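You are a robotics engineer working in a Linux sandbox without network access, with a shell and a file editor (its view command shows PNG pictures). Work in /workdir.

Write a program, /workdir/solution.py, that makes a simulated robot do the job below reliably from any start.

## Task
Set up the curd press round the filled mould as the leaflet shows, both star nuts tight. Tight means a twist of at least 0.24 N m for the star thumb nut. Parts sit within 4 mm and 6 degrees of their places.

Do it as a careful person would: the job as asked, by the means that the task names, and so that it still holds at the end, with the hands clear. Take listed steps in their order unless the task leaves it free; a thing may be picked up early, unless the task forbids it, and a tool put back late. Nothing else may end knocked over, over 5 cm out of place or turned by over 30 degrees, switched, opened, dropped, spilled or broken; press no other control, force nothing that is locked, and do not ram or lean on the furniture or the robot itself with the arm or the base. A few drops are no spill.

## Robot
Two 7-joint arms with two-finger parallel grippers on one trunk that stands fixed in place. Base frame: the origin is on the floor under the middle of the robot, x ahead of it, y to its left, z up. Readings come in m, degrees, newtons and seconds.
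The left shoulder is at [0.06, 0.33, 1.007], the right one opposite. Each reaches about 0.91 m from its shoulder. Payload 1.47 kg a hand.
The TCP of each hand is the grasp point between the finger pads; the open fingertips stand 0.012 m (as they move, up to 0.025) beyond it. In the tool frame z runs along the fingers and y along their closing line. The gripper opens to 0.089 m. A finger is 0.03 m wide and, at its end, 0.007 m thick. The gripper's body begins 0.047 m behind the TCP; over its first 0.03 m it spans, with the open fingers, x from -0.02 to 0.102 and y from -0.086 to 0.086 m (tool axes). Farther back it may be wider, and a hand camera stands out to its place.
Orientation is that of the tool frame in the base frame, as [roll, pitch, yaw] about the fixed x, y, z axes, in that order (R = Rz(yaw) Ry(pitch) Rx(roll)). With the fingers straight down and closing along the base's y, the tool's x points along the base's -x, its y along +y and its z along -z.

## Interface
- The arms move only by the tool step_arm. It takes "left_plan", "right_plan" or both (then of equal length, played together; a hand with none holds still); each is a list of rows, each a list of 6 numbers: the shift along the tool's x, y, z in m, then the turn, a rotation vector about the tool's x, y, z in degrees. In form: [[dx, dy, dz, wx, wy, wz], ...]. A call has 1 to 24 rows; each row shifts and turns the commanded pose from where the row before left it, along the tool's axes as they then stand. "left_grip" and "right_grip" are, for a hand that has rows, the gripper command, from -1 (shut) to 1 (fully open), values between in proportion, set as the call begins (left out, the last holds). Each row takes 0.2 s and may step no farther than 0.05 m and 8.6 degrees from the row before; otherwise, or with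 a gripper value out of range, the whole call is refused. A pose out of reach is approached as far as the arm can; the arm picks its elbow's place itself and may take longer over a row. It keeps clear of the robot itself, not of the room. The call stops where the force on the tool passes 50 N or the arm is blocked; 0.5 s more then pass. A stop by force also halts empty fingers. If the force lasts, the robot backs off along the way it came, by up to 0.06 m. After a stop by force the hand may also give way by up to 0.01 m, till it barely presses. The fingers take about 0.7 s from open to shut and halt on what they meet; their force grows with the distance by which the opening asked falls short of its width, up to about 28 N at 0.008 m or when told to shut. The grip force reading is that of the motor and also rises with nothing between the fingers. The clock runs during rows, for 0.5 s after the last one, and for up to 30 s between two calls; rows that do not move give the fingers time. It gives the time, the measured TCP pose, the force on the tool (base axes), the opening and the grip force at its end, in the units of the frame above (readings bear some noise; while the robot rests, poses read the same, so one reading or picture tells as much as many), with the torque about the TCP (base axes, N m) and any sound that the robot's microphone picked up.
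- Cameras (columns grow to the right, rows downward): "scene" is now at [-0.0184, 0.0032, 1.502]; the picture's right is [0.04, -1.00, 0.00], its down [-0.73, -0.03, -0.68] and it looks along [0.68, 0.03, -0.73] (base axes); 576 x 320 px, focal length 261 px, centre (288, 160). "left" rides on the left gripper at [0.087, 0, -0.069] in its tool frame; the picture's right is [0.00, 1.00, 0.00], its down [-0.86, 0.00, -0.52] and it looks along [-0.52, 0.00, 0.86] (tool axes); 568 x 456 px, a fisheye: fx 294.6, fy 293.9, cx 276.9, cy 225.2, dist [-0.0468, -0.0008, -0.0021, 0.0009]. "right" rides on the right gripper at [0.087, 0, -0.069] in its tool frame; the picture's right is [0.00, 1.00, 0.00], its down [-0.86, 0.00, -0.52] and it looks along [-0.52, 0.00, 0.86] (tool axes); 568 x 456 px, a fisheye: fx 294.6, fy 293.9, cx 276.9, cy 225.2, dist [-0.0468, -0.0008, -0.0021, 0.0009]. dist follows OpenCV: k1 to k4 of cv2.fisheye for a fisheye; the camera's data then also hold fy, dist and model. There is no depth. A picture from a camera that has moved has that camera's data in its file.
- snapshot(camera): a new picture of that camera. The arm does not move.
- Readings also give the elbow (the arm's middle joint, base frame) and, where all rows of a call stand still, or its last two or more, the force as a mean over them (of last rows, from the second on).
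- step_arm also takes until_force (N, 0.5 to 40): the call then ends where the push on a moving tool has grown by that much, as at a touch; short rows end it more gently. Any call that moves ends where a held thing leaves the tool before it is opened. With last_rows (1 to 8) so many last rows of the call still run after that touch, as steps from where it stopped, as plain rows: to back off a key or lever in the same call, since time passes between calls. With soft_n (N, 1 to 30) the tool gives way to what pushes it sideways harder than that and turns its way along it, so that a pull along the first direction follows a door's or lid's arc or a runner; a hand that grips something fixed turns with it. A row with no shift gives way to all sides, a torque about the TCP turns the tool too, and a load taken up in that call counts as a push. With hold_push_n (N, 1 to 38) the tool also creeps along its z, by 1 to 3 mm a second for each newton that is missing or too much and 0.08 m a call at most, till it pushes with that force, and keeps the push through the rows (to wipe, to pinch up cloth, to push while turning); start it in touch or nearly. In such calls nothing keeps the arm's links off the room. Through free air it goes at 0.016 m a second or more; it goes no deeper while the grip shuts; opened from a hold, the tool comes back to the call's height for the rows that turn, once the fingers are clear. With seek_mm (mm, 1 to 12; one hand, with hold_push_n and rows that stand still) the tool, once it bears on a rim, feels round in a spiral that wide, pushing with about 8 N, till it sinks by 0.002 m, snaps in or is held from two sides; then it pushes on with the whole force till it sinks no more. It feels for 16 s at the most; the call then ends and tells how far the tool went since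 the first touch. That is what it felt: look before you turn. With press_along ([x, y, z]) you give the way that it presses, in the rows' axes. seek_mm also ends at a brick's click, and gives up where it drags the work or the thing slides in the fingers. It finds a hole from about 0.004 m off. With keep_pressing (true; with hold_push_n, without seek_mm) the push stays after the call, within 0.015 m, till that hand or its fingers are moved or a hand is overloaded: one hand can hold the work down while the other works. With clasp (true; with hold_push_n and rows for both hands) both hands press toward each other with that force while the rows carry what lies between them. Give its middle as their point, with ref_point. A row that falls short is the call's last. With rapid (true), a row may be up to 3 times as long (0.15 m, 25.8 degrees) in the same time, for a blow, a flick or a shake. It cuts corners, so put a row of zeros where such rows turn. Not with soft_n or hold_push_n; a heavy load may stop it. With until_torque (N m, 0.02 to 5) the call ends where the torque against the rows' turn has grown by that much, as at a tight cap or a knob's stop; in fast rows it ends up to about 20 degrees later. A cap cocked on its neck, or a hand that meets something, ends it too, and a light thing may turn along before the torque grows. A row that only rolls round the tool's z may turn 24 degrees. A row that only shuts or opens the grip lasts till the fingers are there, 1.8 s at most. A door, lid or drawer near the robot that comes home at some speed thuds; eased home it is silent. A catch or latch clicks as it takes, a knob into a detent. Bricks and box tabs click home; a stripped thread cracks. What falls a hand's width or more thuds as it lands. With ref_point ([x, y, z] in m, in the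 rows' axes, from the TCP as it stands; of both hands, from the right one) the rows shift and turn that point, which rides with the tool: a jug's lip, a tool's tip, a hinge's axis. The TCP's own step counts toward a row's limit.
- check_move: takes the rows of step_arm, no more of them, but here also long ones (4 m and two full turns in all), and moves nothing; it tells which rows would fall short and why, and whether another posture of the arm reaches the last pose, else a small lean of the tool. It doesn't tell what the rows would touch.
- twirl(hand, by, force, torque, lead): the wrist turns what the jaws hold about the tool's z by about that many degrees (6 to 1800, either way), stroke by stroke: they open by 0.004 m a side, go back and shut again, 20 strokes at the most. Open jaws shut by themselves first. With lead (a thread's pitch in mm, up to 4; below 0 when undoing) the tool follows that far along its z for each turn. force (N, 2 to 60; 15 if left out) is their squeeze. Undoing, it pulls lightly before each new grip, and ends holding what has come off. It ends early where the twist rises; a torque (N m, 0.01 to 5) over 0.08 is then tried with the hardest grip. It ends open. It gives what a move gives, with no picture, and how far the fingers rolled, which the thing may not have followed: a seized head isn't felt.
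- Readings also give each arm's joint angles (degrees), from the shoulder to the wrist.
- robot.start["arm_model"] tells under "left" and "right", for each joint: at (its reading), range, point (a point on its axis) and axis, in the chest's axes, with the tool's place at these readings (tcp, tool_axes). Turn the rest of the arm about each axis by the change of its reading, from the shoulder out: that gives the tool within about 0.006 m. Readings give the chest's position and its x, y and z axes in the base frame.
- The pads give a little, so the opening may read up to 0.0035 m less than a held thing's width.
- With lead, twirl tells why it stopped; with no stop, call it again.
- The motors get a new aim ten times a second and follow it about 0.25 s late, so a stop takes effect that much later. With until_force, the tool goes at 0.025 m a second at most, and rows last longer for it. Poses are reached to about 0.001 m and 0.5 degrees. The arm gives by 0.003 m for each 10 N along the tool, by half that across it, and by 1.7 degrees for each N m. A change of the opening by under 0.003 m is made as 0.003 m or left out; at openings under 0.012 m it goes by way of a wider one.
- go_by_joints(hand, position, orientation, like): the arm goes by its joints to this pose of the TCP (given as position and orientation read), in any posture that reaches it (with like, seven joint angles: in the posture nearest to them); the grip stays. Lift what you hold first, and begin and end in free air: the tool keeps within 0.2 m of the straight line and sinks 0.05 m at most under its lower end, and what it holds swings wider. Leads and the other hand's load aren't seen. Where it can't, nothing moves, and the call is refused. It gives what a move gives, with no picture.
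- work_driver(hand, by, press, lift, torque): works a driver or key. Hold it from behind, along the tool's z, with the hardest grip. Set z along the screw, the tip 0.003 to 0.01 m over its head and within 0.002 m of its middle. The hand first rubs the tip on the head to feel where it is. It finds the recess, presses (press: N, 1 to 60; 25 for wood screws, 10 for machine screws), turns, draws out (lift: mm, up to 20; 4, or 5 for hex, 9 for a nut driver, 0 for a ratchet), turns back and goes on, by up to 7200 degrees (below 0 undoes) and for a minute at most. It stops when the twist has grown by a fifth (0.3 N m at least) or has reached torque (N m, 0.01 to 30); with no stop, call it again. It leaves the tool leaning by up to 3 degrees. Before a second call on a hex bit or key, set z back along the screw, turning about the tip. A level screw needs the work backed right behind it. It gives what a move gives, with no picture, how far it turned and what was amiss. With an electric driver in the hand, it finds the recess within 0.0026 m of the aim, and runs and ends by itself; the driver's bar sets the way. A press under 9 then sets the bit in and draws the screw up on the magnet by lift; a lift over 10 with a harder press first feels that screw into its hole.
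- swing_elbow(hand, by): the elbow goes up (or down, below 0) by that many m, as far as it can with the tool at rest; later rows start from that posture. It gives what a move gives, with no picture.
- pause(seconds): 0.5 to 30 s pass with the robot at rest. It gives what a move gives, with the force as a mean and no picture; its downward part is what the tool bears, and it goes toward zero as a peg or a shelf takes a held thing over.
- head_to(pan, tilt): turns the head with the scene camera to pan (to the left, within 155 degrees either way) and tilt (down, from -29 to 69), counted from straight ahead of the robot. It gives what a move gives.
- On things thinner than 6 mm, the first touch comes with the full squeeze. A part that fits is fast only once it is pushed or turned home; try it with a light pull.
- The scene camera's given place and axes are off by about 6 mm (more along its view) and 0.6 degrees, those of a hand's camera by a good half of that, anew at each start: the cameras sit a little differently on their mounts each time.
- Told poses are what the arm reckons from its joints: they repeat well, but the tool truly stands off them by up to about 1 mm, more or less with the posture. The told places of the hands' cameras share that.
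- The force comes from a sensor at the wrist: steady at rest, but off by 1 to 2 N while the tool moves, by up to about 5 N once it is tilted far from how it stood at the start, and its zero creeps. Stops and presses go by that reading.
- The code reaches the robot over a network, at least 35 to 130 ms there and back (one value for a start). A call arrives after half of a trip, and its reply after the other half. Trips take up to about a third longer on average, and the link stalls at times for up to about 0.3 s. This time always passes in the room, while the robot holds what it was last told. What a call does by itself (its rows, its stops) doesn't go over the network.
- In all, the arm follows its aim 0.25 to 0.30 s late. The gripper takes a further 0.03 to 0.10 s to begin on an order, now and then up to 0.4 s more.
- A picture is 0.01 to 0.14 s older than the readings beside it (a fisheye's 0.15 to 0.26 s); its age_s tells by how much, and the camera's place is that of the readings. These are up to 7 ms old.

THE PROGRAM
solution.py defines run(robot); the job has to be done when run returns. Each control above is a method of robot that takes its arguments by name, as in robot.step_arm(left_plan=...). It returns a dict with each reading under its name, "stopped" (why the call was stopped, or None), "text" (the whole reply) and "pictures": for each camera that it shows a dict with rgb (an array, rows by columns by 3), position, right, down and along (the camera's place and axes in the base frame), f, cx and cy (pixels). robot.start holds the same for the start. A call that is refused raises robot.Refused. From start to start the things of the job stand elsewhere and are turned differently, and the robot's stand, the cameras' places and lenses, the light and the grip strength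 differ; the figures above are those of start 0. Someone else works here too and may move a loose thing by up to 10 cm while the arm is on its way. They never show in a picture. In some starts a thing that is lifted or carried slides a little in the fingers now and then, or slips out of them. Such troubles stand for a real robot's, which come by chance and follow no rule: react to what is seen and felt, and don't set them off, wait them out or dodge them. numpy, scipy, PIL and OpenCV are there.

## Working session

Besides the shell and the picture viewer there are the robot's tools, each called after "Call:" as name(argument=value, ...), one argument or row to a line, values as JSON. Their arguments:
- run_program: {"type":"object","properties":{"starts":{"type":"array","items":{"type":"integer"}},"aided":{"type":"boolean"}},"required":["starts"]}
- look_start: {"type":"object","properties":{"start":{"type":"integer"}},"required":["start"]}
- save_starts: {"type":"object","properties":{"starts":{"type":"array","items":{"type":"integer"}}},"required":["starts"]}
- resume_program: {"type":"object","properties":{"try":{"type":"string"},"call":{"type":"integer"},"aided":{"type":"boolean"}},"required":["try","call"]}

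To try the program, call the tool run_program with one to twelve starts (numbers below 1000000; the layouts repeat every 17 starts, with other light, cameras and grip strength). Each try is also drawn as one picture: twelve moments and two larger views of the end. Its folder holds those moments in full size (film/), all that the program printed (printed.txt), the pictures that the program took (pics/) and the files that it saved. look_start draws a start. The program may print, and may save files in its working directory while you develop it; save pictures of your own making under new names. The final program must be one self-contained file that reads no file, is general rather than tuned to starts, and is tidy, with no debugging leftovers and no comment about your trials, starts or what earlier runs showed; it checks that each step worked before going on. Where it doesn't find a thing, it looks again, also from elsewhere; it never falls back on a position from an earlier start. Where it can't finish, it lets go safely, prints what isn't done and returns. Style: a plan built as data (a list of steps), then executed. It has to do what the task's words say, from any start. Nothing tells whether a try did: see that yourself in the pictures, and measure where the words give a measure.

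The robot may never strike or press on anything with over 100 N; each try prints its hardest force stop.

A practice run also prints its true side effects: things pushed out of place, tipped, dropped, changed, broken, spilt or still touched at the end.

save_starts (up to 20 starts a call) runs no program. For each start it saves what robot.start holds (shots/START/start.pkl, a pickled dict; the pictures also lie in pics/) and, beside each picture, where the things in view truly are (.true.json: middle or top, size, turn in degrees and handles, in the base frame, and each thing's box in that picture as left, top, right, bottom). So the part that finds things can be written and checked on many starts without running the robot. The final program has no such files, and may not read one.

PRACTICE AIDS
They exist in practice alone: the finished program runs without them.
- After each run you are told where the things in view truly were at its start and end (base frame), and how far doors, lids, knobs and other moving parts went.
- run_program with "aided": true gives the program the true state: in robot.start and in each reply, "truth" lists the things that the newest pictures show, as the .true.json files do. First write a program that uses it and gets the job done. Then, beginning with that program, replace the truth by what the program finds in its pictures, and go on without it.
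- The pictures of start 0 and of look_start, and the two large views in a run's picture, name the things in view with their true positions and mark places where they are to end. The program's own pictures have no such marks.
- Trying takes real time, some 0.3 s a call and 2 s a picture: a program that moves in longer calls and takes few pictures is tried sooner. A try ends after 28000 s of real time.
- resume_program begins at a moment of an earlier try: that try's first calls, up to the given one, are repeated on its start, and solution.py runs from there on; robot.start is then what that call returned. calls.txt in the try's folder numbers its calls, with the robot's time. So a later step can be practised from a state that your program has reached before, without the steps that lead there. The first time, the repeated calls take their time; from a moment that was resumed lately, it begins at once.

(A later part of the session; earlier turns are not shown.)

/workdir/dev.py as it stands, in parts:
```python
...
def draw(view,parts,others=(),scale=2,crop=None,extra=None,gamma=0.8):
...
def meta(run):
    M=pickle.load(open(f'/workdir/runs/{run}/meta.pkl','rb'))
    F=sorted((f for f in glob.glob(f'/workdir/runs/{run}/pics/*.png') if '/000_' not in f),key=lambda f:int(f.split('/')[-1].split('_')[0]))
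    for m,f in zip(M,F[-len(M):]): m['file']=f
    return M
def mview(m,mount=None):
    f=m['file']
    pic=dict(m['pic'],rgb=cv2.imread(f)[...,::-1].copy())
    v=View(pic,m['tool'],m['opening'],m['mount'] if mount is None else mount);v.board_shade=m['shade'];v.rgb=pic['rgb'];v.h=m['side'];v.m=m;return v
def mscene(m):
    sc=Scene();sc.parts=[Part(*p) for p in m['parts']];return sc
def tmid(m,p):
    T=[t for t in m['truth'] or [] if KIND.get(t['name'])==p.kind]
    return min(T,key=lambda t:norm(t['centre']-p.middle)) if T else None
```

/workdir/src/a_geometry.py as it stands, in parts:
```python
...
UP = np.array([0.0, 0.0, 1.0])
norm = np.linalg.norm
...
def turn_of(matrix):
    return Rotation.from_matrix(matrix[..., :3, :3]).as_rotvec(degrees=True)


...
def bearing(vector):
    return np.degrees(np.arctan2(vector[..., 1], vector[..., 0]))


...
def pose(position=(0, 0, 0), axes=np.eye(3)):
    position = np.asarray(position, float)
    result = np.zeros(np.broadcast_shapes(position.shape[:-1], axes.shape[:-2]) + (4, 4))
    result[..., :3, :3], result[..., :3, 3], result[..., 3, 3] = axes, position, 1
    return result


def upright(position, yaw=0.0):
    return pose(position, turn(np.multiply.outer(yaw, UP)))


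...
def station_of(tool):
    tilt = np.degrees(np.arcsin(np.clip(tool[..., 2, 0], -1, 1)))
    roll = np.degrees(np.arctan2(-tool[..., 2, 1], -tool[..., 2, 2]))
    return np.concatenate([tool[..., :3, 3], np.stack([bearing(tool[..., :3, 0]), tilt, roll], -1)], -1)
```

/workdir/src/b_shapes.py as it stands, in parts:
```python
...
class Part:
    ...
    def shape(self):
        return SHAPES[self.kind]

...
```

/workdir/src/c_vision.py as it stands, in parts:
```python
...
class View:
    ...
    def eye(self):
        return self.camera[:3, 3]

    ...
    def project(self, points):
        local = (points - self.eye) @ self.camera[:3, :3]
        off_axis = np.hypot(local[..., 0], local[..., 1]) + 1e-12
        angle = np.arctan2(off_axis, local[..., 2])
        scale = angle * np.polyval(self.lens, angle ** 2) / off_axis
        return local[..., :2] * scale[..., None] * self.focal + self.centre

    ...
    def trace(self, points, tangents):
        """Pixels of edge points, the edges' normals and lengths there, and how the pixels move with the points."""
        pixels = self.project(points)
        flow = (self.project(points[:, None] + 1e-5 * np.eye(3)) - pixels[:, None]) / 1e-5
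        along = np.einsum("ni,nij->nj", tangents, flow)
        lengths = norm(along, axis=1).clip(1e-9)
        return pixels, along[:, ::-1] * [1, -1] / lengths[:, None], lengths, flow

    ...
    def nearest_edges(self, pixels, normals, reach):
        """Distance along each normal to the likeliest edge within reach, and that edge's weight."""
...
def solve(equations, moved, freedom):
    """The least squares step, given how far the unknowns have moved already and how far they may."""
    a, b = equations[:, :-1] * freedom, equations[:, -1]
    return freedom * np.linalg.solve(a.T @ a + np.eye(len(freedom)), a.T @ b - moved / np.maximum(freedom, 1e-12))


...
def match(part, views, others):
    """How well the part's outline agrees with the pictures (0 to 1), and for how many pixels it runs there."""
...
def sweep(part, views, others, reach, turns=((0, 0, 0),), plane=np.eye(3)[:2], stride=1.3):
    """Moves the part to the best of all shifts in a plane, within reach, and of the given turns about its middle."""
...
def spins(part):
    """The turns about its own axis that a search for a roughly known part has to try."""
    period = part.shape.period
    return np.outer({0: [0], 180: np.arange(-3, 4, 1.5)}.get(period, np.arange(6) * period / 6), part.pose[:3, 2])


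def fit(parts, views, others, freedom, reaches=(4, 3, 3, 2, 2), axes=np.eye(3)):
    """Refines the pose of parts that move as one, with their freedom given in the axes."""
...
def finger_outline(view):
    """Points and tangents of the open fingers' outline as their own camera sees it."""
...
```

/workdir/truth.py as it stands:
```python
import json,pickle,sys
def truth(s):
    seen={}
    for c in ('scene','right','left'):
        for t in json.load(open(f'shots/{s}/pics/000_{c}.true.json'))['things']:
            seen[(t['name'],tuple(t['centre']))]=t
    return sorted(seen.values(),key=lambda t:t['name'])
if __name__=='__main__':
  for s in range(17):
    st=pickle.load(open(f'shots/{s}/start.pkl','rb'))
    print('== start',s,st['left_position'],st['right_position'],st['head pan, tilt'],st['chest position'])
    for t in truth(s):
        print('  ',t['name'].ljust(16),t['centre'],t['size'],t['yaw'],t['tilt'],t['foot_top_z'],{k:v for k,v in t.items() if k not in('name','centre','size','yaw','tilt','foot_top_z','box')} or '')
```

```bash
cd /workdir && for s in 2 3; do echo "--- $s"; ./lg 021_start$s "== 7" 60; done
```

```text
--- 2
 361 556.3 == 7 put the cross bar over the rods
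 362 561.4 UNFOLD right [-148.4, 34.0, 134.7, 116.4, -23.1, 89.1, -7.5]
 377 584.5 examined 3 bar [0.6635 -0.2284 0.782] t0@0 y-0.1 [[1.5 0.4 0.] t0 y0.0] like 0.84
 377 584.5 take right [0.663 -0.228 0.803 -0.09 15. -0.] -> [0.682 -0.023 0.926 1.278 15. -0.] fall 0
 388 603.2 held bar [0.6642 -0.2279 0.8265] t0@2 y-0.2 [[0.8 -0.1 -0.5] t0 y0.0] w 0.0318 d [-0.3 -0.4 -0.2] [-0. -0.2 0.1] m 0.92
 389 605.1 stop r [0.6638 -0.2289 0.8983] F [-0.3, 0.2, 0.0] T [-0.07, -0.05, -0.04] w 0.0 the held thing left the tool
 390 606.6 TROUBLE the bar slipped out of the fingers
 402 620.1 examined 3 bar [0.6636 -0.2287 0.782] t0@0 y-0.6 [[1.4 -0.3 0.] t0 y-1.0] like 0.85
 402 620.1 take right [0.663 -0.229 0.803 -0.636 15. -0.] -> [0.682 -0.023 0.926 1.278 15. -0.] fall 0
 412 638.8 held bar [0.6639 -0.229 0.8258] t1@171 y-0.7 [[1.1 0. 1.2] t0 y-1.0] w 0.0318 d [0.4 0.2 0.] [-0.1 0.8 0.2] m 0.89
 417 645.2 held bar [0.6833 -0.023 0.9676] t0@4 y1.2 [[1.7 -0. 0.4] t1 y1.0] w 0.0318 d [-0.1 0. -0.2] [-0. -0.4 0.1] m 0.85
 422 651.5 stop r [0.6832 -0.0207 0.9757] F [-1.0, -0.3, 1.1] T [-0.05, -0.23, -0.05] w 0.0318 force
 423 652.7 stop r [0.683 -0.0207 0.9753] F [-0.6, 0.0, 0.2] T [-0.07, -0.1, 0.03] w 0.0318 force
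 424 665.5 stop r [0.6825 -0.022 0.9246] F [0.2, 0.0, 0.8] T [-0.02, -0.06, 0.0] w 0.0318 it sank and bears again, or is held from two sides
 424 665.5 release bar [0.6827 -0.0222 0.9042] t2@4 y1.2 [[2.3 -0.8 63.8] t1 y1.0] rel [-1.5 -0.5 133.3]
 434 678.1 review bar [0.684 -0.0218 0.9045] t2@-45 y1.1 [[0. -0.2 0.5] t0 y1.0] rel [-0. -0. 133.6]
 434 678.1 == 8 put a collar on the first rod
 449 701.1 examined 3 collar [0.5559 -0.1497 0.7714] t14@-22 [[1.1 -0.3 -3.4] t0] like 0.57
 449 701.1 take left [0.554 -0.149 0.795 -21.527 25.789 -0.] -> [0.776 -0.018 0.945 -8.72 40. -0.] fall 0.0
 462 730.4 held collar [0.5549 -0.1491 0.8133] t15@-22 [[2.1 -0.9 -1.3] t0] w 0.0196 d [-2.6 0.1 2.7] [0.1 -0.7 0.1] m 0.54
 466 738.4 held collar [0.7835 -0.0185 0.9671] t0@-50 [[2.5 -1.5 -0.1] t15] w 0.0196 d [-0.2 -0.5 -0.2] [-0.1 -0.4 -0.1] m 0.58
 469 742.5 stop l [0.7753 -0.0196 0.9821] F [-0.4, 0.2, 1.0] T [0.03, 0.03, 0.02] w 0.0196 force
 470 743.7 stop l [0.7751 -0.0197 0.9821] F [-0.2, -0.1, 1.1] T [0.08, 0.06, 0.05] w 0.0196 force
 471 753.7 stop l [0.7759 -0.0171 0.9416] F [-0.2, 0.1, 1.7] T [0.02, 0.04, 0.03] w 0.0189 it sank and bears again, or is held from two sides
 471 753.7 release collar [0.7842 -0.0186 0.9155] t1@129 [[1.8 -1.4 51.5] t15] rel [100.1 1.4 146.8]
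 481 766.0 review collar [0.7857 -0.0189 0.9122] t1@-29 [[-0.7 -1.1 1.8] t5] rel [100.8 0.7 143.5]
 481 766.0 == 9 put a collar on the second rod
 482 772.2 UNFOLD left [-134.1, 43.4, 129.1, 115.2, -32.3, 94.5, 1.1]
 500 798.5 examined 3 collar [0.5487 -0.0448 0.768] t3@-144 [[0.3 -0.2 -0.] t0] like 0.72
 500 798.5 MAKE WAY
 500 798.5 TROUBLE the collar can't be taken as it lies
 515 838.1 examined 3 collar [0.5491 -0.0447 0.7685] t7@-144 [[-0.1 -0.3 -0.5] t0] like 0.73
 515 838.1 MAKE WAY
 515 838.1 TROUBLE the collar can't be taken as it lies
 530 876.8 examined 3 collar [0.5492 -0.0446 0.7685] t9@-148 [[-0.2 -0.4 -0.5] t0] like 0.73
 530 876.8 MAKE WAY
 530 876.8 TROUBLE the collar can't be taken as it lies
 546 918.8 examined 3 collar [0.5492 -0.0447 0.7691] t8@-169 [[-0.2 -0.3 -1.1] t0] like 0.75
 546 918.8 MAKE WAY
 546 918.8 TROUBLE the collar can't be taken as it lies
 563 963.5 examined 3 collar [0.5492 -0.045 0.7691] t9@-167 [[-0.2 -0. -1.1] t0] like 0.68
 563 963.5 MAKE WAY
 563 963.5 TROUBLE the collar can't be taken as it lies
 578 999.5 examined 3 collar [0.5494 -0.0447 0.7685] t10@-163 [[-0.4 -0.3 -0.5] t0] like 0.72
 578 999.5 MAKE WAY
 578 999.5 TROUBLE the collar can't be taken as it lies
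 594 1038.5 examined 3 collar [0.5492 -0.0449 0.7694] t9@-179 [[-0.2 -0.1 -1.4] t0] like 0.77
 594 1038.5 MAKE WAY
 594 1038.5 TROUBLE the collar can't be taken as it lies
 594 1038.5 TROUBLE the collar can't be taken as it lies
 596 1065.1 END cpu 220
--- 3
 393 644.1 == 7 put the cross bar over the rods
 406 662.4 examined 3 bar [0.6662 -0.2276 0.782] t0@0 y-0.1 [[-1.2 -0.4 0.] t0 y0.0] like 0.88
 406 662.4 take right [0.64 -0.228 0.803 -0.051 15. -0.] -> [0.709 -0.068 0.925 66.191 15. -0.] fall 0
 420 684.5 held bar [0.6659 -0.2279 0.8266] t0@-3 y-0.3 [[-0.9 -0.1 0.4] t0 y0.0] w 0.0319 d [-0.9 -0.4 -0.5] [-0. -0.3 0.1] m 0.92
 424 692.0 held bar [0.7212 -0.0449 0.9642] t3@64 y66.1 [[-3.2 -1.1 -1.2] t2 y66.0] w 0.0319 d [0.6 1.9 2.8] [0.1 -3.1 -0.2] m 0.83
 427 700.7 stop r [0.7085 -0.0691 0.9274] F [0.8, -0.3, 0.2] T [0.03, 0.12, 0.04] w 0.0319 force
 427 700.7 release bar [0.7212 -0.044 0.9061] t0@-149 y66.5 [[-3.2 -2. 56.9] t2 y66.0] rel [0.1 -0.5 136.3]
 437 714.2 review bar [0.7203 -0.044 0.9075] t2@5 y66.5 [[-1.3 -1. -2.5] t0 y66.0] rel [-0.9 0.9 137.7]
 437 714.2 == 8 put a collar on the first rod
 495 808.3 TROUBLE the collar was not found again
 497 815.2 UNFOLD right [-150.8, 31.7, 136.3, 115.7, -21.9, 88.7, -9.1]
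 563 931.2 TROUBLE the collar was not found again
 623 1027.4 TROUBLE the collar was not found again
 683 1123.8 TROUBLE the collar was not found again
 698 1148.3 examined 3 collar [0.5453 -0.3105 0.7707] t14@33 [[-0.3 -0.5 -2.7] t0] like 0.46
 698 1148.3 take right [0.545 -0.312 0.798 41.011 25.925 2.726] -> [0.756 0.042 0.946 46.404 40. -0.] fall 0
 710 1168.7 held collar [0.5448 -0.3122 0.8172] t15@33 [[-0.8 2.2 -4.2] t1] w 0.0187 d [-0.9 0.7 -0.9] [0.1 -1.1 0.1] m 0.53
 712 1172.0 stop r [0.5767 -0.2353 0.9246] F [1.4, -0.4, 0.1] T [0.04, 0.16, 0.07] w 0.0 the held thing left the tool
 713 1173.6 TROUBLE the collar slipped out of the fingers
 714 1176.2 UNFOLD right [-129.0, 47.7, 128.0, 114.6, -36.0, 97.5, 4.5]
 745 1229.3 examined 3 collar [0.5368 -0.2399 0.7716] t90@16 [[-0.8 -1.1 -1.6] t90] like 0.43
 745 1229.3 take left [0.513 -0.245 0.783 -155.275 -39.328 12.973] -> [0.754 0.057 0.945 -53.596 50. -0.] fall 0
 759 1256.7 held collar [0.5381 -0.2397 0.8147] t95@16 [[-1.1 -1.3 0.3] t90] w 0.0192 d [-0.3 0.8 0.1] [-0.2 5.2 -0.2] m 0.62
 765 1270.6 held collar [0.7608 0.0484 0.9662] t179@99 [[1.2 0.6 0.8] t175] w 0.0192 d [-0.4 0.4 -0.5] [0. -0.5 0.] m 0.51
 770 1277.5 stop l [0.7547 0.0552 0.9701] F [-0.2, -0.9, 0.5] T [0.19, 0.14, 0.01] w 0.0187 force
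 771 1278.6 stop l [0.7547 0.0552 0.9702] F [-0.1, -0.8, 0.3] T [0.14, 0.1, 0.02] w 0.0187 force
 772 1284.0 stop l [0.754 0.0558 0.9401] F [0.5, -0.8, 2.1] T [0.17, 0.09, 0.04] w 0.0187 it sank and bears again, or is held from two sides
 772 1284.0 release collar [0.7585 0.0469 0.9147] t179@-51 [[3.5 2.1 52.3] t175] rel [99.6 0.9 160.8]
 782 1296.2 review collar [0.759 0.0475 0.9146] t179@-138 [[-0. -0.5 -0.6] t175] rel [101. -0.4 160.7]
 782 1296.2 == 9 put a collar on the second rod
 783 1300.7 UNFOLD left [-144.4, 35.6, 132.7, 115.8, -25.3, 89.9, -5.8]
 801 1332.1 examined 3 collar [0.5452 -0.1635 0.7707] t17@29 [[-0.2 -0.5 -2.7] t0] like 0.49
 801 1332.1 MAKE WAY
 801 1332.1 TROUBLE the collar can't be taken as it lies
 814 1366.4 examined 3 collar [0.5448 -0.1616 0.768] t0@0 [[0.2 -2.4 0.] t0] like 0.45
 814 1366.4 MAKE WAY
 814 1366.4 TROUBLE the collar can't be taken as it lies
 828 1405.3 examined 3 collar [0.5454 -0.1641 0.7707] t17@29 [[-0.4 0.1 -2.7] t0] like 0.46
 828 1405.3 MAKE WAY
 828 1405.3 TROUBLE the collar can't be taken as it lies
 830 1426.2 UNFOLD right [-125.7, 50.4, 127.6, 113.9, -38.5, 100.0, 7.2]
 847 1453.1 examined 3 collar [0.5438 -0.1622 0.77] t15@-22 [[1.2 -1.8 -2.] t0] like 0.47
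 847 1453.1 MAKE WAY
 847 1453.1 TROUBLE the collar can't be taken as it lies
 860 1487.2 examined 3 collar [0.5453 -0.162 0.7702] t14@146 [[-0.3 -2. -2.2] t0] like 0.43
 860 1487.2 MAKE WAY
 860 1487.2 TROUBLE the collar can't be taken as it lies
 873 1521.0 examined 3 collar [0.5448 -0.161 0.768] t0@0 [[0.2 -3. 0.] t0] like 0.45
 873 1521.0 MAKE WAY
 873 1521.0 TROUBLE the collar can't be taken as it lies
 875 1543.4 UNFOLD right [-141.7, 37.7, 131.8, 115.9, -27.2, 91.0, -3.7]
 893 1575.4 examined 3 collar [0.5463 -0.1619 0.768] t0@0 [[-1.3 -2.1 0.] t0] like 0.43
 893 1575.4 MAKE WAY
 893 1575.4 TROUBLE the collar can't be taken as it lies
 893 1575.4 TROUBLE the collar can't be taken as it lies
 895 1595.0 END cpu 280
```

```bash
cd /workdir && cat mont.py && cat > q.py <<'E'
from dev import *
ims=[]
for run,lo,hi in (('021_start2',435,449),('021_start2',483,500),('021_start3',783,801),('021_start3',438,452),('021_start3',730,745)):
    M=[m for m in meta(run) if lo<=m['n']<=hi][-3:]
    for m in M:
        v=mview(m);sc=mscene(m)
        cs=[p for p in sc.loose if p.kind=='collar']
        p=min(cs,key=lambda p:norm(v.project(p.middle)-v.centre));t=tmid(m,p)
        if t['tilt']<3: p.pose=upright(np.array(t['centre'])-UP*.007)
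        ims.append(np.hstack([draw(v,[],scale=4,crop=(v.project(p.middle),30)),draw(v,[p],scale=4,crop=(None,30))]))
cv2.imwrite('v/a.png',np.vstack([np.hstack(ims[i:i+3]) for i in range(0,15,3)])[...,::-1])
E
OMP_NUM_THREADS=1 python3 q.py
```

```text
import pickle,cv2,numpy as np,sys
def mont(ims,cols,out='v/a.png',scale=1.0,labels=None):
    h=max(i.shape[0] for i in ims);w=max(i.shape[1] for i in ims)
    rows=(len(ims)+cols-1)//cols;M=np.zeros((rows*h,cols*w,3),np.uint8)
    for k,i in enumerate(ims):
        y,x=k//cols*h,k%cols*w;M[y:y+i.shape[0],x:x+i.shape[1]]=i
        cv2.putText(M,str(labels[k] if labels else k),(x+4,y+18),0,0.6,(255,255,0),2)
    if scale!=1:M=cv2.resize(M,None,fx=scale,fy=scale,interpolation=cv2.INTER_CUBIC if scale>1 else cv2.INTER_AREA)
    cv2.imwrite(out,M[...,::-1])
if __name__=='__main__':
    S=pickle.load(open(sys.argv[1]+'/shots.pkl','rb'))
    idx=eval(sys.argv[2]);idx=list(idx)
    mont([S[i][2]['rgb'] for i in idx],int(sys.argv[3]),sys.argv[4] if len(sys.argv)>4 else 'v/a.png',float(sys.argv[5]) if len(sys.argv)>5 else 1,[f'{i} {S[i][0]}' for i in idx])
```

View /workdir/v/a.png

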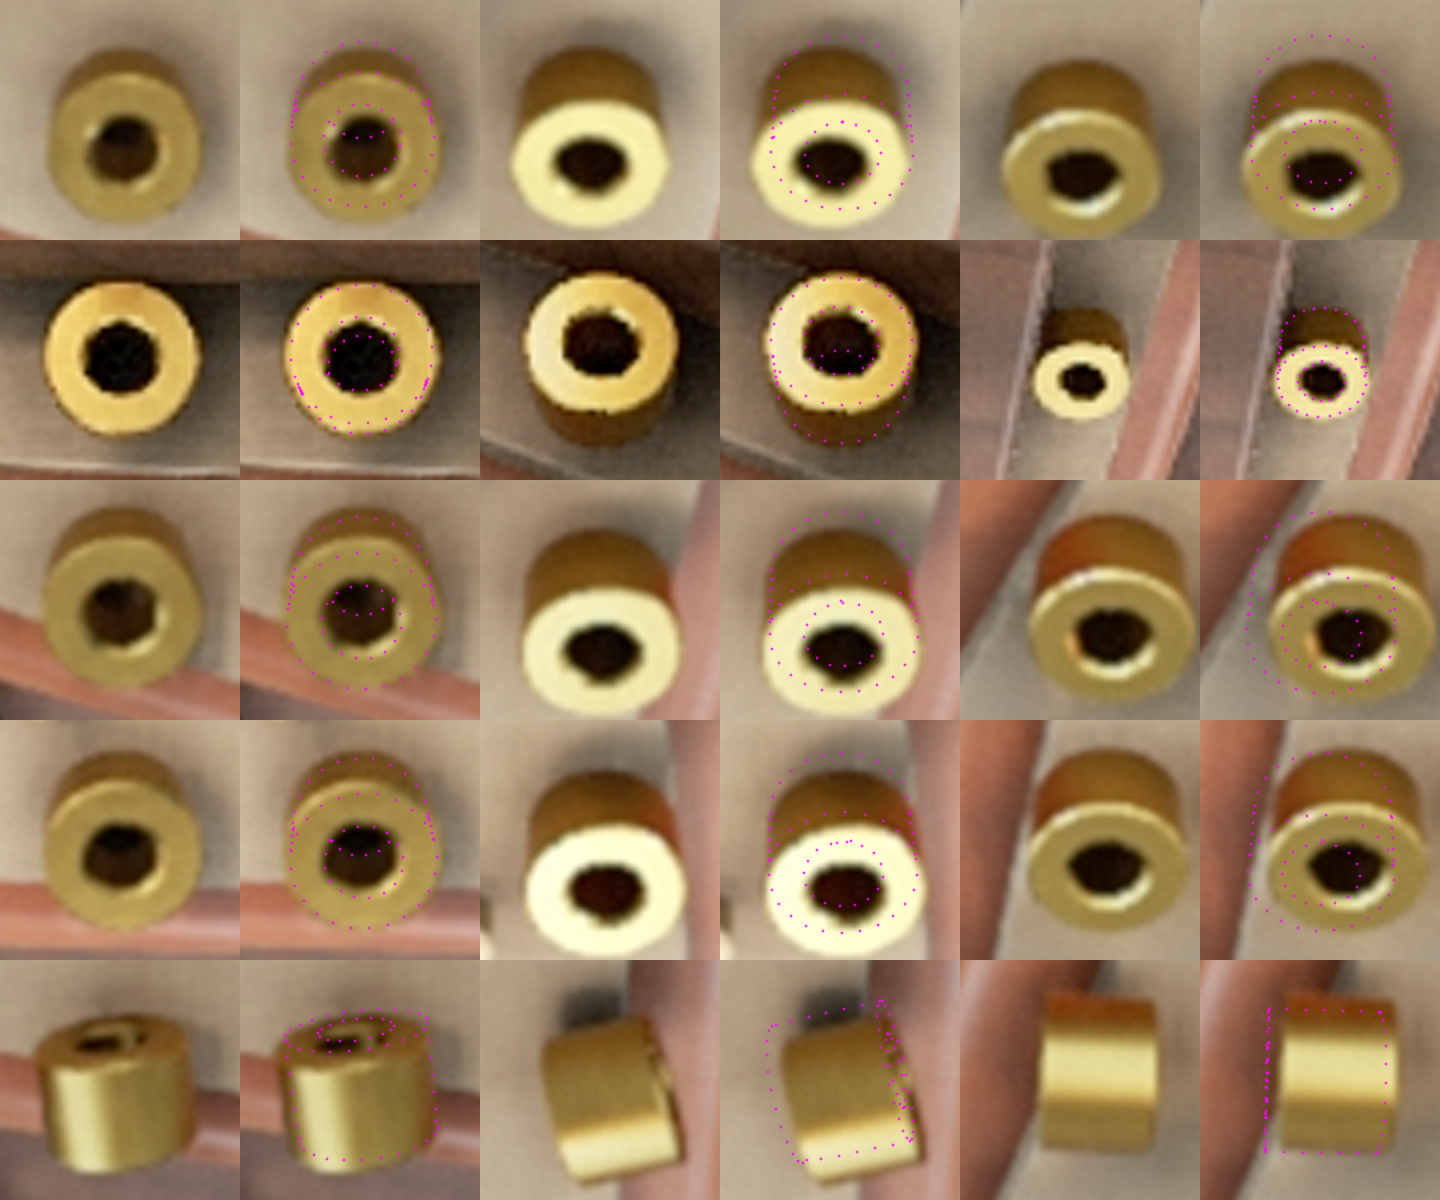

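```bash
cd /workdir && cat > q.py <<'E'
from dev import *
import collections
for run in ('021_start2','021_start3','021_start4','021_start12'):
    print(run)
    out=[]
    for m in meta(run):
        if m['caller']!='close_views': continue
        v=mview(m);sc=mscene(m)
        cs=[p for p in sc.loose if p.kind in('collar','nut','follower','block')]
        if not cs: continue
        p=min(cs,key=lambda p:norm(v.project(p.middle)-v.centre));t=tmid(m,p)
        if not t or t['tilt']>1 or norm(v.project(p.middle)-v.centre)>30 or t['centre'][2]>.8: continue
        p.pose=upright([*t['centre'][:2],.761],bearing(p.pose[:3,0]));p0=p.middle
        ax=v.camera[:3,:3]
        sweep(p,[v],sc.parts,0.005,spins(p),ax.T[:2],stride=1);fit([p],[v],sc.parts,(.01,.01,0,0,0,0),axes=ax)
        d=(p.middle-p0)@ax*1e3
        st=station_of(v.tool)
        print(m['n'],v.h[0],p.kind[:3],st.round(2),f'dist {norm(v.eye-p0):.3f}',d[:2].round(1),f'm{match(p,[v],sc.parts)[0]:.2f}',m['pic'].get('age_s'))
    M=meta(run)[-5:];print(t)
E
OMP_NUM_THREADS=1 python3 q.py | cut -c1-200 | head -90
```

```text
021_start2
266 r fol [  0.69  -0.3    0.86 -18.2   24.8    0.3 ] dist 0.178 [-0.4  0.7] m0.78 0.229
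270 r fol [ 0.73 -0.31  0.86  1.8  -5.1   0.  ] dist 0.179 [0.  1.5] m0.82 0.251
274 r fol [ 0.72 -0.29  0.86 81.9  -5.1   0.1 ] dist 0.177 [0.3 2.8] m0.76 0.239
321 r blo [  0.7   -0.37   0.85 -24.6   25.1   -0.1 ] dist 0.168 [-0.6  0.8] m0.91 0.248
325 r blo [ 0.74 -0.38  0.86 35.2  -5.    0.1 ] dist 0.168 [0.4 1.2] m0.77 0.237
330 r blo [  0.71  -0.33   0.82 -64.5   55.2   -0.2 ] dist 0.169 [-1.2  1. ] m0.90 0.247
439 r col [ 0.54 -0.16  0.83 19.8   9.8  -0.  ] dist 0.154 [0.  0.8] m0.63 0.232
443 r col [  0.56  -0.15   0.83 -80.1   -5.    -0.2 ] dist 0.155 [-1.4  1.4] m0.80 0.219
449 r col [  0.56  -0.15   0.83 119.6   -5.    -0.  ] dist 0.154 [-0.4  2.7] m0.64 0.247
490 l col [ 0.5  -0.05  0.81  2.6  39.8   0.1 ] dist 0.157 [-0.   0.5] m0.81 0.24
494 l col [ 0.5  -0.07  0.8  22.6  54.9  -0.1 ] dist 0.157 [-0.2  0.7] m0.70 0.254
500 l col [  0.56  -0.09   0.9  -77.3   -4.9   -0.3 ] dist 0.246 [ 0.1 -0.1] m0.79 0.231
506 l col [ 0.5  -0.05  0.81  2.7  39.8  -0.1 ] dist 0.157 [0.1 0.6] m0.80 0.257
510 l col [ 0.5  -0.07  0.8  22.6  54.8  -0.1 ] dist 0.157 [-0.   0.6] m0.71 0.251
515 l col [  0.56  -0.09   0.9  -77.6   -5.1   -0.3 ] dist 0.246 [-0.1 -0.2] m0.78 0.242
521 l col [ 0.5  -0.05  0.81  2.6  39.8  -0.2 ] dist 0.158 [0.1 0.7] m0.84 0.226
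525 l col [ 0.5  -0.07  0.8  22.5  54.8  -0.2 ] dist 0.158 [-0.1  0.7] m0.84 0.232
530 l col [  0.56  -0.09   0.9  -77.5   -5.     0.  ] dist 0.247 [ 0.2 -0.4] m0.75 0.252
536 l col [ 0.5  -0.05  0.81  2.8  39.7  -0.3 ] dist 0.158 [0.1 0.5] m0.82 0.233
540 l col [ 0.5  -0.07  0.8  22.8  54.7  -0.1 ] dist 0.158 [-0.4  0.6] m0.70 0.238
546 l col [  0.54   0.01   0.85 -77.1   40.1   -0.5 ] dist 0.197 [0.3 0.8] m0.78 0.226
554 l col [ 0.5  -0.05  0.81  2.5  39.7  -0.  ] dist 0.158 [-0.   0.8] m0.83 0.244
558 l col [ 0.5  -0.07  0.8  22.6  54.7  -0.1 ] dist 0.158 [-0.1  0.6] m0.72 0.238
563 l col [  0.56  -0.09   0.91 -77.5   -5.1   -0.2 ] dist 0.247 [ 0.2 -0.2] m0.74 0.242
569 l col [ 0.5  -0.05  0.81  2.8  39.9  -0.3 ] dist 0.158 [-0.1  0.6] m0.81 0.23
573 l col [ 0.5  -0.07  0.8  22.6  54.8   0.  ] dist 0.158 [-0.2  0.7] m0.68 0.224
578 l col [  0.56  -0.1    0.91 -77.3   -4.7   -0.1 ] dist 0.248 [ 0.1 -0.2] m0.74 0.255
584 l col [ 0.5  -0.05  0.81  2.5  39.8   0.  ] dist 0.157 [-0.1  0.4] m0.83 0.237
588 l col [ 0.5  -0.07  0.8  22.7  54.9  -0.1 ] dist 0.157 [-0.3  0.7] m0.66 0.255
594 l col [  0.54   0.01   0.85 -77.2   40.1   -0.1 ] dist 0.197 [0.5 0.4] m0.81 0.257
{'name': 'brass collar', 'centre': [0.549, -0.045, 0.768], 'size': [0.018, 0.018, 0.014], 'yaw': -102.0, 'tilt': 0, 'foot_top_z': [0.761, 0.775]}
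021_start3
290 r fol [  0.69  -0.29   0.86 -17.5   25.1   -0.3 ] dist 0.173 [-0.3  0.4] m0.81 0.177
294 r fol [ 0.73 -0.3   0.86  2.5  -5.1  -0.3 ] dist 0.173 [-0.  -0.8] m0.80 0.161
298 r fol [ 0.72 -0.29  0.86 82.3  -5.1   0.  ] dist 0.174 [ 2.  -1.6] m0.84 0.182
442 r col [ 0.53 -0.31  0.83  2.6  10.   -0.4 ] dist 0.151 [-0.1 -0.9] m0.62 0.162
446 r col [  0.55  -0.31   0.83 -97.6   -4.8   -0.1 ] dist 0.148 [0.5 2.3] m0.84 0.152
451 r col [  0.55  -0.31   0.83 102.3   -5.2   -0.  ] dist 0.150 [ 3.4 -0. ] m0.67 0.173
457 r col [  0.52  -0.14   0.82 -40.9   25.2   -0.4 ] dist 0.149 [-0.6  1.2] m0.86 0.17
461 r col [  0.55  -0.17   0.83 118.9   -5.3    0.2 ] dist 0.148 [3.5 1. ] m0.63 0.159
465 r col [ 0.54 -0.17  0.83 38.9  -5.3  -0.2 ] dist 0.150 [ 0.4 -0.3] m0.67 0.17
471 r col [ 0.53 -0.31  0.83  2.6  10.   -0.3 ] dist 0.150 [-0.1 -0.7] m0.58 0.155
475 r col [  0.55  -0.31   0.83 -97.2   -4.7   -0.1 ] dist 0.147 [0.4 2.4] m0.82 0.155
480 r col [  0.55  -0.31   0.83 102.5   -5.3    0.1 ] dist 0.152 [3.9 0.5] m0.59 0.157
486 r col [  0.51  -0.13   0.81 -40.8   40.1   -0.5 ] dist 0.149 [-0.6  2.4] m0.81 0.16
490 r col [  0.54  -0.16   0.83 -21.    -5.     0.  ] dist 0.150 [-1.3  1. ] m0.85 0.162
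495 r col [ 0.54 -0.17  0.83 58.8  -5.4  -0.1 ] dist 0.150 [ 1.1 -1.5] m0.61 0.167
505 r col [ 0.53 -0.31  0.83  2.4  10.    0.3 ] dist 0.150 [-0.6 -1.2] m0.55 0.166
509 r col [  0.55  -0.31   0.83 -97.7   -5.    -0.2 ] dist 0.147 [0.3 2.3] m0.84 0.173
514 r col [  0.55  -0.31   0.83 102.3   -5.     0.  ] dist 0.150 [3.7 0.1] m0.65 0.167
520 r col [ 0.54 -0.2   0.82 78.5  24.9   0.1 ] dist 0.149 [ 2.7 -0.9] m0.78 0.18
524 r col [  0.55  -0.16   0.83 -61.4   -5.    -0.2 ] dist 0.149 [-0.9  1.8] m0.82 0.171
529 r col [ 0.54 -0.21  0.81 78.8  40.   -0.2 ] dist 0.149 [ 3.1 -1. ] m0.86 0.161
536 r col [  0.61  -0.09   0.84 -19.2   39.9    0.4 ] dist 0.297 [-4.8 -0. ] m0.58 0.175
548 r col [  0.62  -0.09   0.89 -19.2   25.1    0.1 ] dist 0.261 [-2.6 -1. ] m0.71 0.183
553 r col [ 0.53 -0.17  0.83 18.7  10.    0.1 ] dist 0.151 [-0.7 -0.9] m0.52 0.181
558 r col [  0.51  -0.13   0.81 -41.1   40.    -0.2 ] dist 0.150 [-0.3  1.8] m0.80 0.176
563 r col [ 0.55 -0.16  0.83 78.7  -4.9   0.  ] dist 0.152 [ 2.6 -2. ] m0.46 0.182
569 r col [ 0.53 -0.31  0.83  2.3  10.    0.1 ] dist 0.151 [-0.6 -0.8] m0.60 0.163
573 r col [  0.55  -0.31   0.83 -97.8   -4.9   -0.1 ] dist 0.147 [0.3 2.5] m0.84 0.163
578 r col [  0.55  -0.31   0.83 102.2   -4.9   -0.2 ] dist 0.152 [ 3.6 -1.1] m0.57 0.161
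584 r col [  0.51  -0.13   0.81 -41.8   40.     0.3 ] dist 0.149 [-0.4  2.6] m0.84 0.157
588 r col [  0.54  -0.16   0.83 -21.6   -5.1    0.1 ] dist 0.151 [-1.1  0.7] m0.84 0.153
593 r col [ 0.55 -0.17  0.83 58.4  -4.9  -0.1 ] dist 0.151 [ 0.7 -1.4] m0.65 0.169
599 r col [ 0.53 -0.31  0.83  2.3  10.1   0.1 ] dist 0.151 [-0.4 -0.8] m0.59 0.177
603 r col [  0.55  -0.31   0.83 -97.7   -5.2    0.  ] dist 0.147 [-0.   2.6] m0.83 0.161
608 r col [  0.55  -0.31   0.83 102.2   -5.1    0.1 ] dist 0.152 [3.7 0.1] m0.63 0.167
614 r col [  0.51  -0.13   0.81 -41.6   40.2    0.2 ] dist 0.150 [-1.1  1.8] m0.81 0.172
619 r col [ 0.53 -0.17  0.83 18.5  10.2  -0.1 ] dist 0.151 [-0.9 -1.2] m0.46 0.167
623 r col [  0.52  -0.14   0.82 -41.4   25.    -0.1 ] dist 0.151 [-1.   1.6] m0.85 0.165
629 r col [ 0.53 -0.31  0.83  2.   10.3  -0.1 ] dist 0.151 [-0.2 -0.7] m0.56 0.181
633 r col [  0.55  -0.31   0.83 -97.8   -5.2   -0.1 ] dist 0.148 [0.1 2.6] m0.84 0.154
638 r col [  0.55  -0.31   0.83 102.2   -4.9   -0.2 ] dist 0.152 [ 3.3 -0. ] m0.65 0.17
644 r col [  0.51  -0.13   0.81 -41.4   40.1   -0.1 ] dist 0.151 [-0.8  1.8] m0.82 0.182
648 r col [  0.54  -0.16   0.83 -21.5   -4.9    0.  ] dist 0.151 [-1.6  0.8] m0.85 0.15
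653 r col [ 0.55 -0.17  0.83 58.4  -5.1  -0.  ] dist 0.151 [ 1.3 -0.4] m0.62 0.168
659 r col [ 0.53 -0.31  0.83  2.3   9.9   0.  ] dist 0.151 [-0.5 -0.8] m0.60 0.177
663 r col [  0.55  -0.31   0.83 -97.8   -5.2   -0.1 ] dist 0.149 [0.1 2.9] m0.83 0.174
668 r col [  0.55  -0.31   0.83 101.9   -5.    -0.1 ] dist 0.151 [4.1 0.4] m0.63 0.165
674 r col [  0.51  -0.13   0.81 -41.5   39.9    0.  ] dist 0.151 [-1.1  2.4] m0.82 0.16
679 r col [ 0.53 -0.17  0.83 18.4  10.2   0.  ] dist 0.152 [-0.5 -0.9] m0.44 0.155
683 r col [  0.52  -0.14   0.82 -41.5   25.3    0.1 ] dist 0.151 [-1.2  1.5] m0.86 0.157
689 r col [ 0.53 -0.31  0.83  1.9  10.1   0.1 ] dist 0.151 [ 0.  -0.7] m0.57 0.173
693 r col [  0.55  -0.31   0.83 -97.8   -5.    -0.2 ] dist 0.149 [0.  2.7] m0.83 0.16
698 r col [  0.55  -0.31   0.83 101.8   -4.9   -0.1 ] dist 0.152 [3.1 1. ] m0.64 0.151
791 r col [ 0.53 -0.17  0.83 18.9  10.   -0.  ] dist 0.149 [-0.3 -1.5] m0.58 0.165
795 r col [  0.55  -0.16   0.83 -81.3   -4.7   -0.2 ] dist 0.149 [-0.2  2.1] m0.81 0.165
801 r col [  0.55  -0.17   0.83 118.6   -5.3    0.1 ] dist 0.147 [4.1 0.8] m0.65 0.159
805 r col [ 0.53 -0.17  0.83 18.9  10.1   0.  ] dist 0.151 [-0.2 -1.1] m0.51 0.17
```

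```bash
cd /workdir && cat > q.py <<'E'
from dev import *
import collections
# per-hand linear model: offset = world const + camera const
for run in ('021_start2','021_start3','021_start4','021_start12','021_start16','021_start11','021_start9','021_start7'):
    D=collections.defaultdict(list)
    for m in meta(run):
        if m['caller']!='close_views': continue
        v=mview(m);sc=mscene(m)
        cs=[p for p in sc.loose if p.kind in('collar','nut','follower','block','mould','stand')]
        if not cs: continue
        p=min(cs,key=lambda p:norm(v.project(p.middle)-v.centre));t=tmid(m,p)
        if not t or t['tilt']>1 or norm(v.project(p.middle)-v.centre)>30 or t['centre'][2]-p.shape.height/2>.765: continue
        p.pose=upright([*t['centre'][:2],.761],bearing(p.pose[:3,0]));p0=p.middle
        ax=v.camera[:3,:3]
        sweep(p,[v],sc.parts,0.005,spins(p),ax.T[:2],stride=1);fit([p],[v],sc.parts,(.01,.01,0,0,0,0),axes=ax)
        if match(p,[v],sc.parts)[0]<.5: continue
        d=(p.middle-p0)@ax*1e3
        for i in (0,1): D[v.h].append(np.r_[ax[:,i],np.eye(2)[i],d[i]])
        mount=m['mount'];D['m'+v.h]=mount
    for h in ('left','right'):
        A=np.array(D[h])
        if len(A)<10: continue
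        x=np.linalg.solve(A[:,:5].T@A[:,:5]+.3*np.eye(5),A[:,:5].T@A[:,5]);M=D['m'+h]
        print(run,h,len(A)//2,'world',x[:3].round(1),'cam',x[3:].round(1),'raw sd',np.sqrt((A[:,5]**2).mean()).round(2),'res',(A[:,:5]@x-A[:,5]).std().round(2),'mount',(M[:3,3]*1e3).round(1),turn_of(M).round(2))
E
OMP_NUM_THREADS=1 python3 q.py | cut -c1-200 | head -90
```

```text
021_start2 left 30 world [-0.2  0.3 -0.9] cam [0.1 0.2] raw sd 0.48 res 0.26 mount [ 1.7 -1.  -2.6] [0.28 0.1  0.17]
021_start2 right 9 world [ 0.8 -0.5  0.4] cam [-0.6  1.6] raw sd 1.23 res 0.22 mount [-0.5  4.3  0.3] [-0.34 -0.57  0.24]
021_start3 left 9 world [-0.5  0.2 -0.2] cam [ 0.1 -0. ] raw sd 0.47 res 0.24 mount [-3.7  2.3 -1.6] [-0.    0.34  0.  ]
021_start3 right 70 world [ 1.6  2.  -1. ] cam [1.4 1.5] raw sd 1.76 res 0.6 mount [-1.2  1.9  5.4] [ 0.2   0.16 -0.16]
021_start4 left 6 world [-0.   0.3 -0.4] cam [0.1 0.1] raw sd 0.3 res 0.15 mount [5.7 1.4 1.7] [ 0.45 -0.04  0.39]
021_start4 right 18 world [ 1.  -1.1 -0.6] cam [-1.4  1.5] raw sd 1.19 res 0.23 mount [-2.4  4.1  1.3] [ 0.97 -0.23  0.04]
021_start12 right 11 world [ 1.9  2.5 -1.4] cam [0.3 1.9] raw sd 2.09 res 0.31 mount [3.8 1.2 0.8] [-0.11 -0.19 -0.39]
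021_start16 left 9 world [-0.7  0.5  0.2] cam [ 0.1 -0.3] raw sd 0.52 res 0.23 mount [-0.2 -0.6  8. ] [-0.18  0.44  0.29]
021_start16 right 39 world [ 0.   2.  -0.9] cam [1.5 0.6] raw sd 1.03 res 0.24 mount [0.2 2.5 0.5] [-0.07  0.25 -0.36]
021_start11 left 9 world [-0.5 -1.   0.2] cam [0.7 0.1] raw sd 1.35 res 0.29 mount [0.2 1.1 2.3] [-0.01  0.35 -0.13]
021_start9 left 6 world [ 1.   0.3 -0.6] cam [0.1 1.1] raw sd 0.83 res 0.2 mount [-0.2  5.3  2.7] [-0.06  0.51  0.21]
021_start9 right 6 world [ 0.9 -0.4  0.4] cam [-0.6  1.1] raw sd 0.78 res 0.19 mount [-2.  -0.1  0.9] [-0.01 -0.11 -0.07]
```

```bash
cd /workdir && cat > q.py <<'E'
from dev import *
ims=[]
for run,n in (('021_start3',442),('021_start4',470),('021_start3',None)):
    M=[m for m in meta(run) if m['caller']=='close_views' and (m['n']>=n if n else m['side']=='left')]
    m=M[0];v=mview(m);print(m['side'],m['opening'],m['n'])
    P,T=finger_outline(v)
    ims.append(draw(v,[],scale=2,extra=P)[300:800])
    px,nr,L,fl=v.trace(P,T);miss,w=v.nearest_edges(px,nr,4)
    print((miss*nr[:,0]).round(1));print((miss*nr[:,1]).round(1))
cv2.imwrite('v/a.png',np.vstack(ims)[...,::-1])
E
OMP_NUM_THREADS=1 python3 q.py | cut -c1-200 | head -90
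```

```text
right 0.0888 442
[-0.2 -0.4 -0.3 -0.4 -0.3 -0.4 -0.3 -0.2  0.4  0.4  0.8  1.   0.9  1.1  1.1  1.1 -0.  -0.  -0.  -0.  -0.1 -0.2 -0.2 -0.2 -0.2 -0.4 -0.3 -0.3 -0.3 -0.4 -0.3 -0.2 -1.6
 -1.5 -1.5 -1.8 -1.6 -1.7 -1.7 -1.9 -2.1 -2.3 -2.  -2.2 -0.8 -0.8 -0.9 -0.9 -0.8 -0.9 -0.9 -0.8 -2.4 -3.3 -0.7 -0.7 -0.8 -0.8 -0.9 -1.  -0.  -0.  -0.  -0.  -1.4  0.
 -0.6 -0.7 -0.8 -0.9 -1.  -1.2 -1.1 -0.9 -1.  -1.   0.6  0.6  0.8  0.7  0.5  0.8  0.7  0.7  0.8  1.   0.9  1.1]
[ 0.1  0.2  0.2  0.2  0.1  0.2  0.2  0.1 -0.2 -0.2 -0.4 -0.5 -0.4 -0.5 -0.5 -0.5 -0.2 -0.3 -0.3 -0.4 -0.  -0.1 -0.1 -0.1 -0.1 -0.1 -0.1 -0.1 -0.1 -0.2 -0.1 -0.1  0.5
  0.5  0.5  0.5  0.5  0.5  0.5  0.6  0.6  0.7  0.6  0.6 -0.4 -0.4 -0.4 -0.4 -0.4 -0.4 -0.4 -0.4 -1.1 -1.5 -0.3 -0.3 -0.3 -0.4 -0.4 -0.4  0.2  0.1  0.2  0.1  0.4 -0.
  0.2  0.2  0.3  0.3  0.3  0.4  0.4  0.3  0.3  0.3  0.2  0.2  0.2  0.2  0.1  0.2  0.2  0.2  0.2  0.3  0.2  0.3]
right 0.0888 473
[-2.4 -2.5 -2.3 -2.5 -2.3 -2.5 -2.4 -2.5 -2.3 -2.3 -1.2 -1.2 -1.2 -1.3 -1.2 -1.  -0.1 -0.1  0.3  0.3  2.1  1.8  1.7  1.7  1.7  1.6  1.6  1.6  1.7  1.6  1.6  1.5 -2.3
 -2.4 -2.4 -2.6 -2.5 -2.5 -2.6 -2.5 -2.7 -2.5 -2.6 -2.6 -1.7  4.2 -1.8 -0.2 -1.8 -0.6 -1.9 -1.3 -2.7 -0.4 -0.5  2.4 -1.2 -1.5 -1.7 -2.1  0.   0.3  0.1  0.1 -0.4 -0.
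 -0.3 -0.2 -0.  -0.1 -0.1 -0.1 -0.1 -0.3 -0.2 -0.   3.7  4.1  4.2  4.4  4.3 -0.6 -0.4 -1.9 -1.9  0.6 -0.5 -1.3]
[ 1.3  1.3  1.3  1.3  1.2  1.3  1.2  1.3  1.2  1.2  0.6  0.6  0.6  0.6  0.6  0.5 -1.1 -1.2  4.7  4.7  0.6  0.6  0.5  0.6  0.6  0.5  0.5  0.5  0.6  0.5  0.5  0.5  0.7
  0.7  0.8  0.8  0.8  0.8  0.8  0.7  0.8  0.7  0.8  0.7 -0.9  2.2 -0.9 -0.1 -1.  -0.3 -1.  -0.7 -1.4 -0.2 -0.3  1.2 -0.6 -0.7 -0.8 -1.  -0.3 -5.  -2.2 -2.1  0.1  0.
  0.1  0.   0.   0.   0.   0.   0.   0.1  0.1  0.   1.2  1.3  1.3  1.3  1.3 -0.2 -0.1 -0.6 -0.5  0.2 -0.1 -0.4]
left 0.0888 38
[ 0.3  0.1  0.2  0.3  0.1  0.3  0.2  0.2  0.3  1.3  1.7  1.5  1.7  1.5  1.5 -0.2 -0.  -0.  -0.  -0.   0.5  0.5  0.3  0.3  0.4  0.5  0.3  0.5  0.4  0.5 -1.1  0.3 -1.6
 -0.7 -1.1 -1.6 -0.5  0.  -1.1 -2.5  0.3 -0.2 -1.1 -1.4  0.1  0.3  0.2 -0.   0.  -0.3  0.   0.1 -0.8 -2.7 -2.7 -0.2 -2.7 -2.9 -2.9 -0.2  0.   0.   0.   0.   0.1 -0.1
  0.2  0.3  0.   0.1  0.   0.2  0.1 -0.  -0.   0.1  1.2  1.1  1.1  1.   1.1  1.4  1.   1.3  1.3  1.3  1.2  1.7]
[-0.1 -0.1 -0.1 -0.1 -0.1 -0.2 -0.1 -0.1 -0.1 -0.7 -0.9 -0.8 -0.8 -0.7 -0.7  0.1 -0.3 -0.2 -0.1 -0.   0.2  0.2  0.1  0.1  0.1  0.2  0.1  0.2  0.1  0.2 -0.4  0.1  0.5
  0.2  0.4  0.5  0.2 -0.   0.4  0.8 -0.1  0.1  0.3  0.4  0.1  0.1  0.1 -0.   0.  -0.1  0.   0.  -0.3 -1.2 -1.2 -0.1 -1.2 -1.2 -1.2 -0.1 -0.5 -0.5 -0.5 -0.6 -0.   0.
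 -0.1 -0.1 -0.  -0.  -0.  -0.  -0.   0.   0.  -0.   0.3  0.3  0.3  0.3  0.3  0.4  0.3  0.3  0.3  0.3  0.3  0.4]
```

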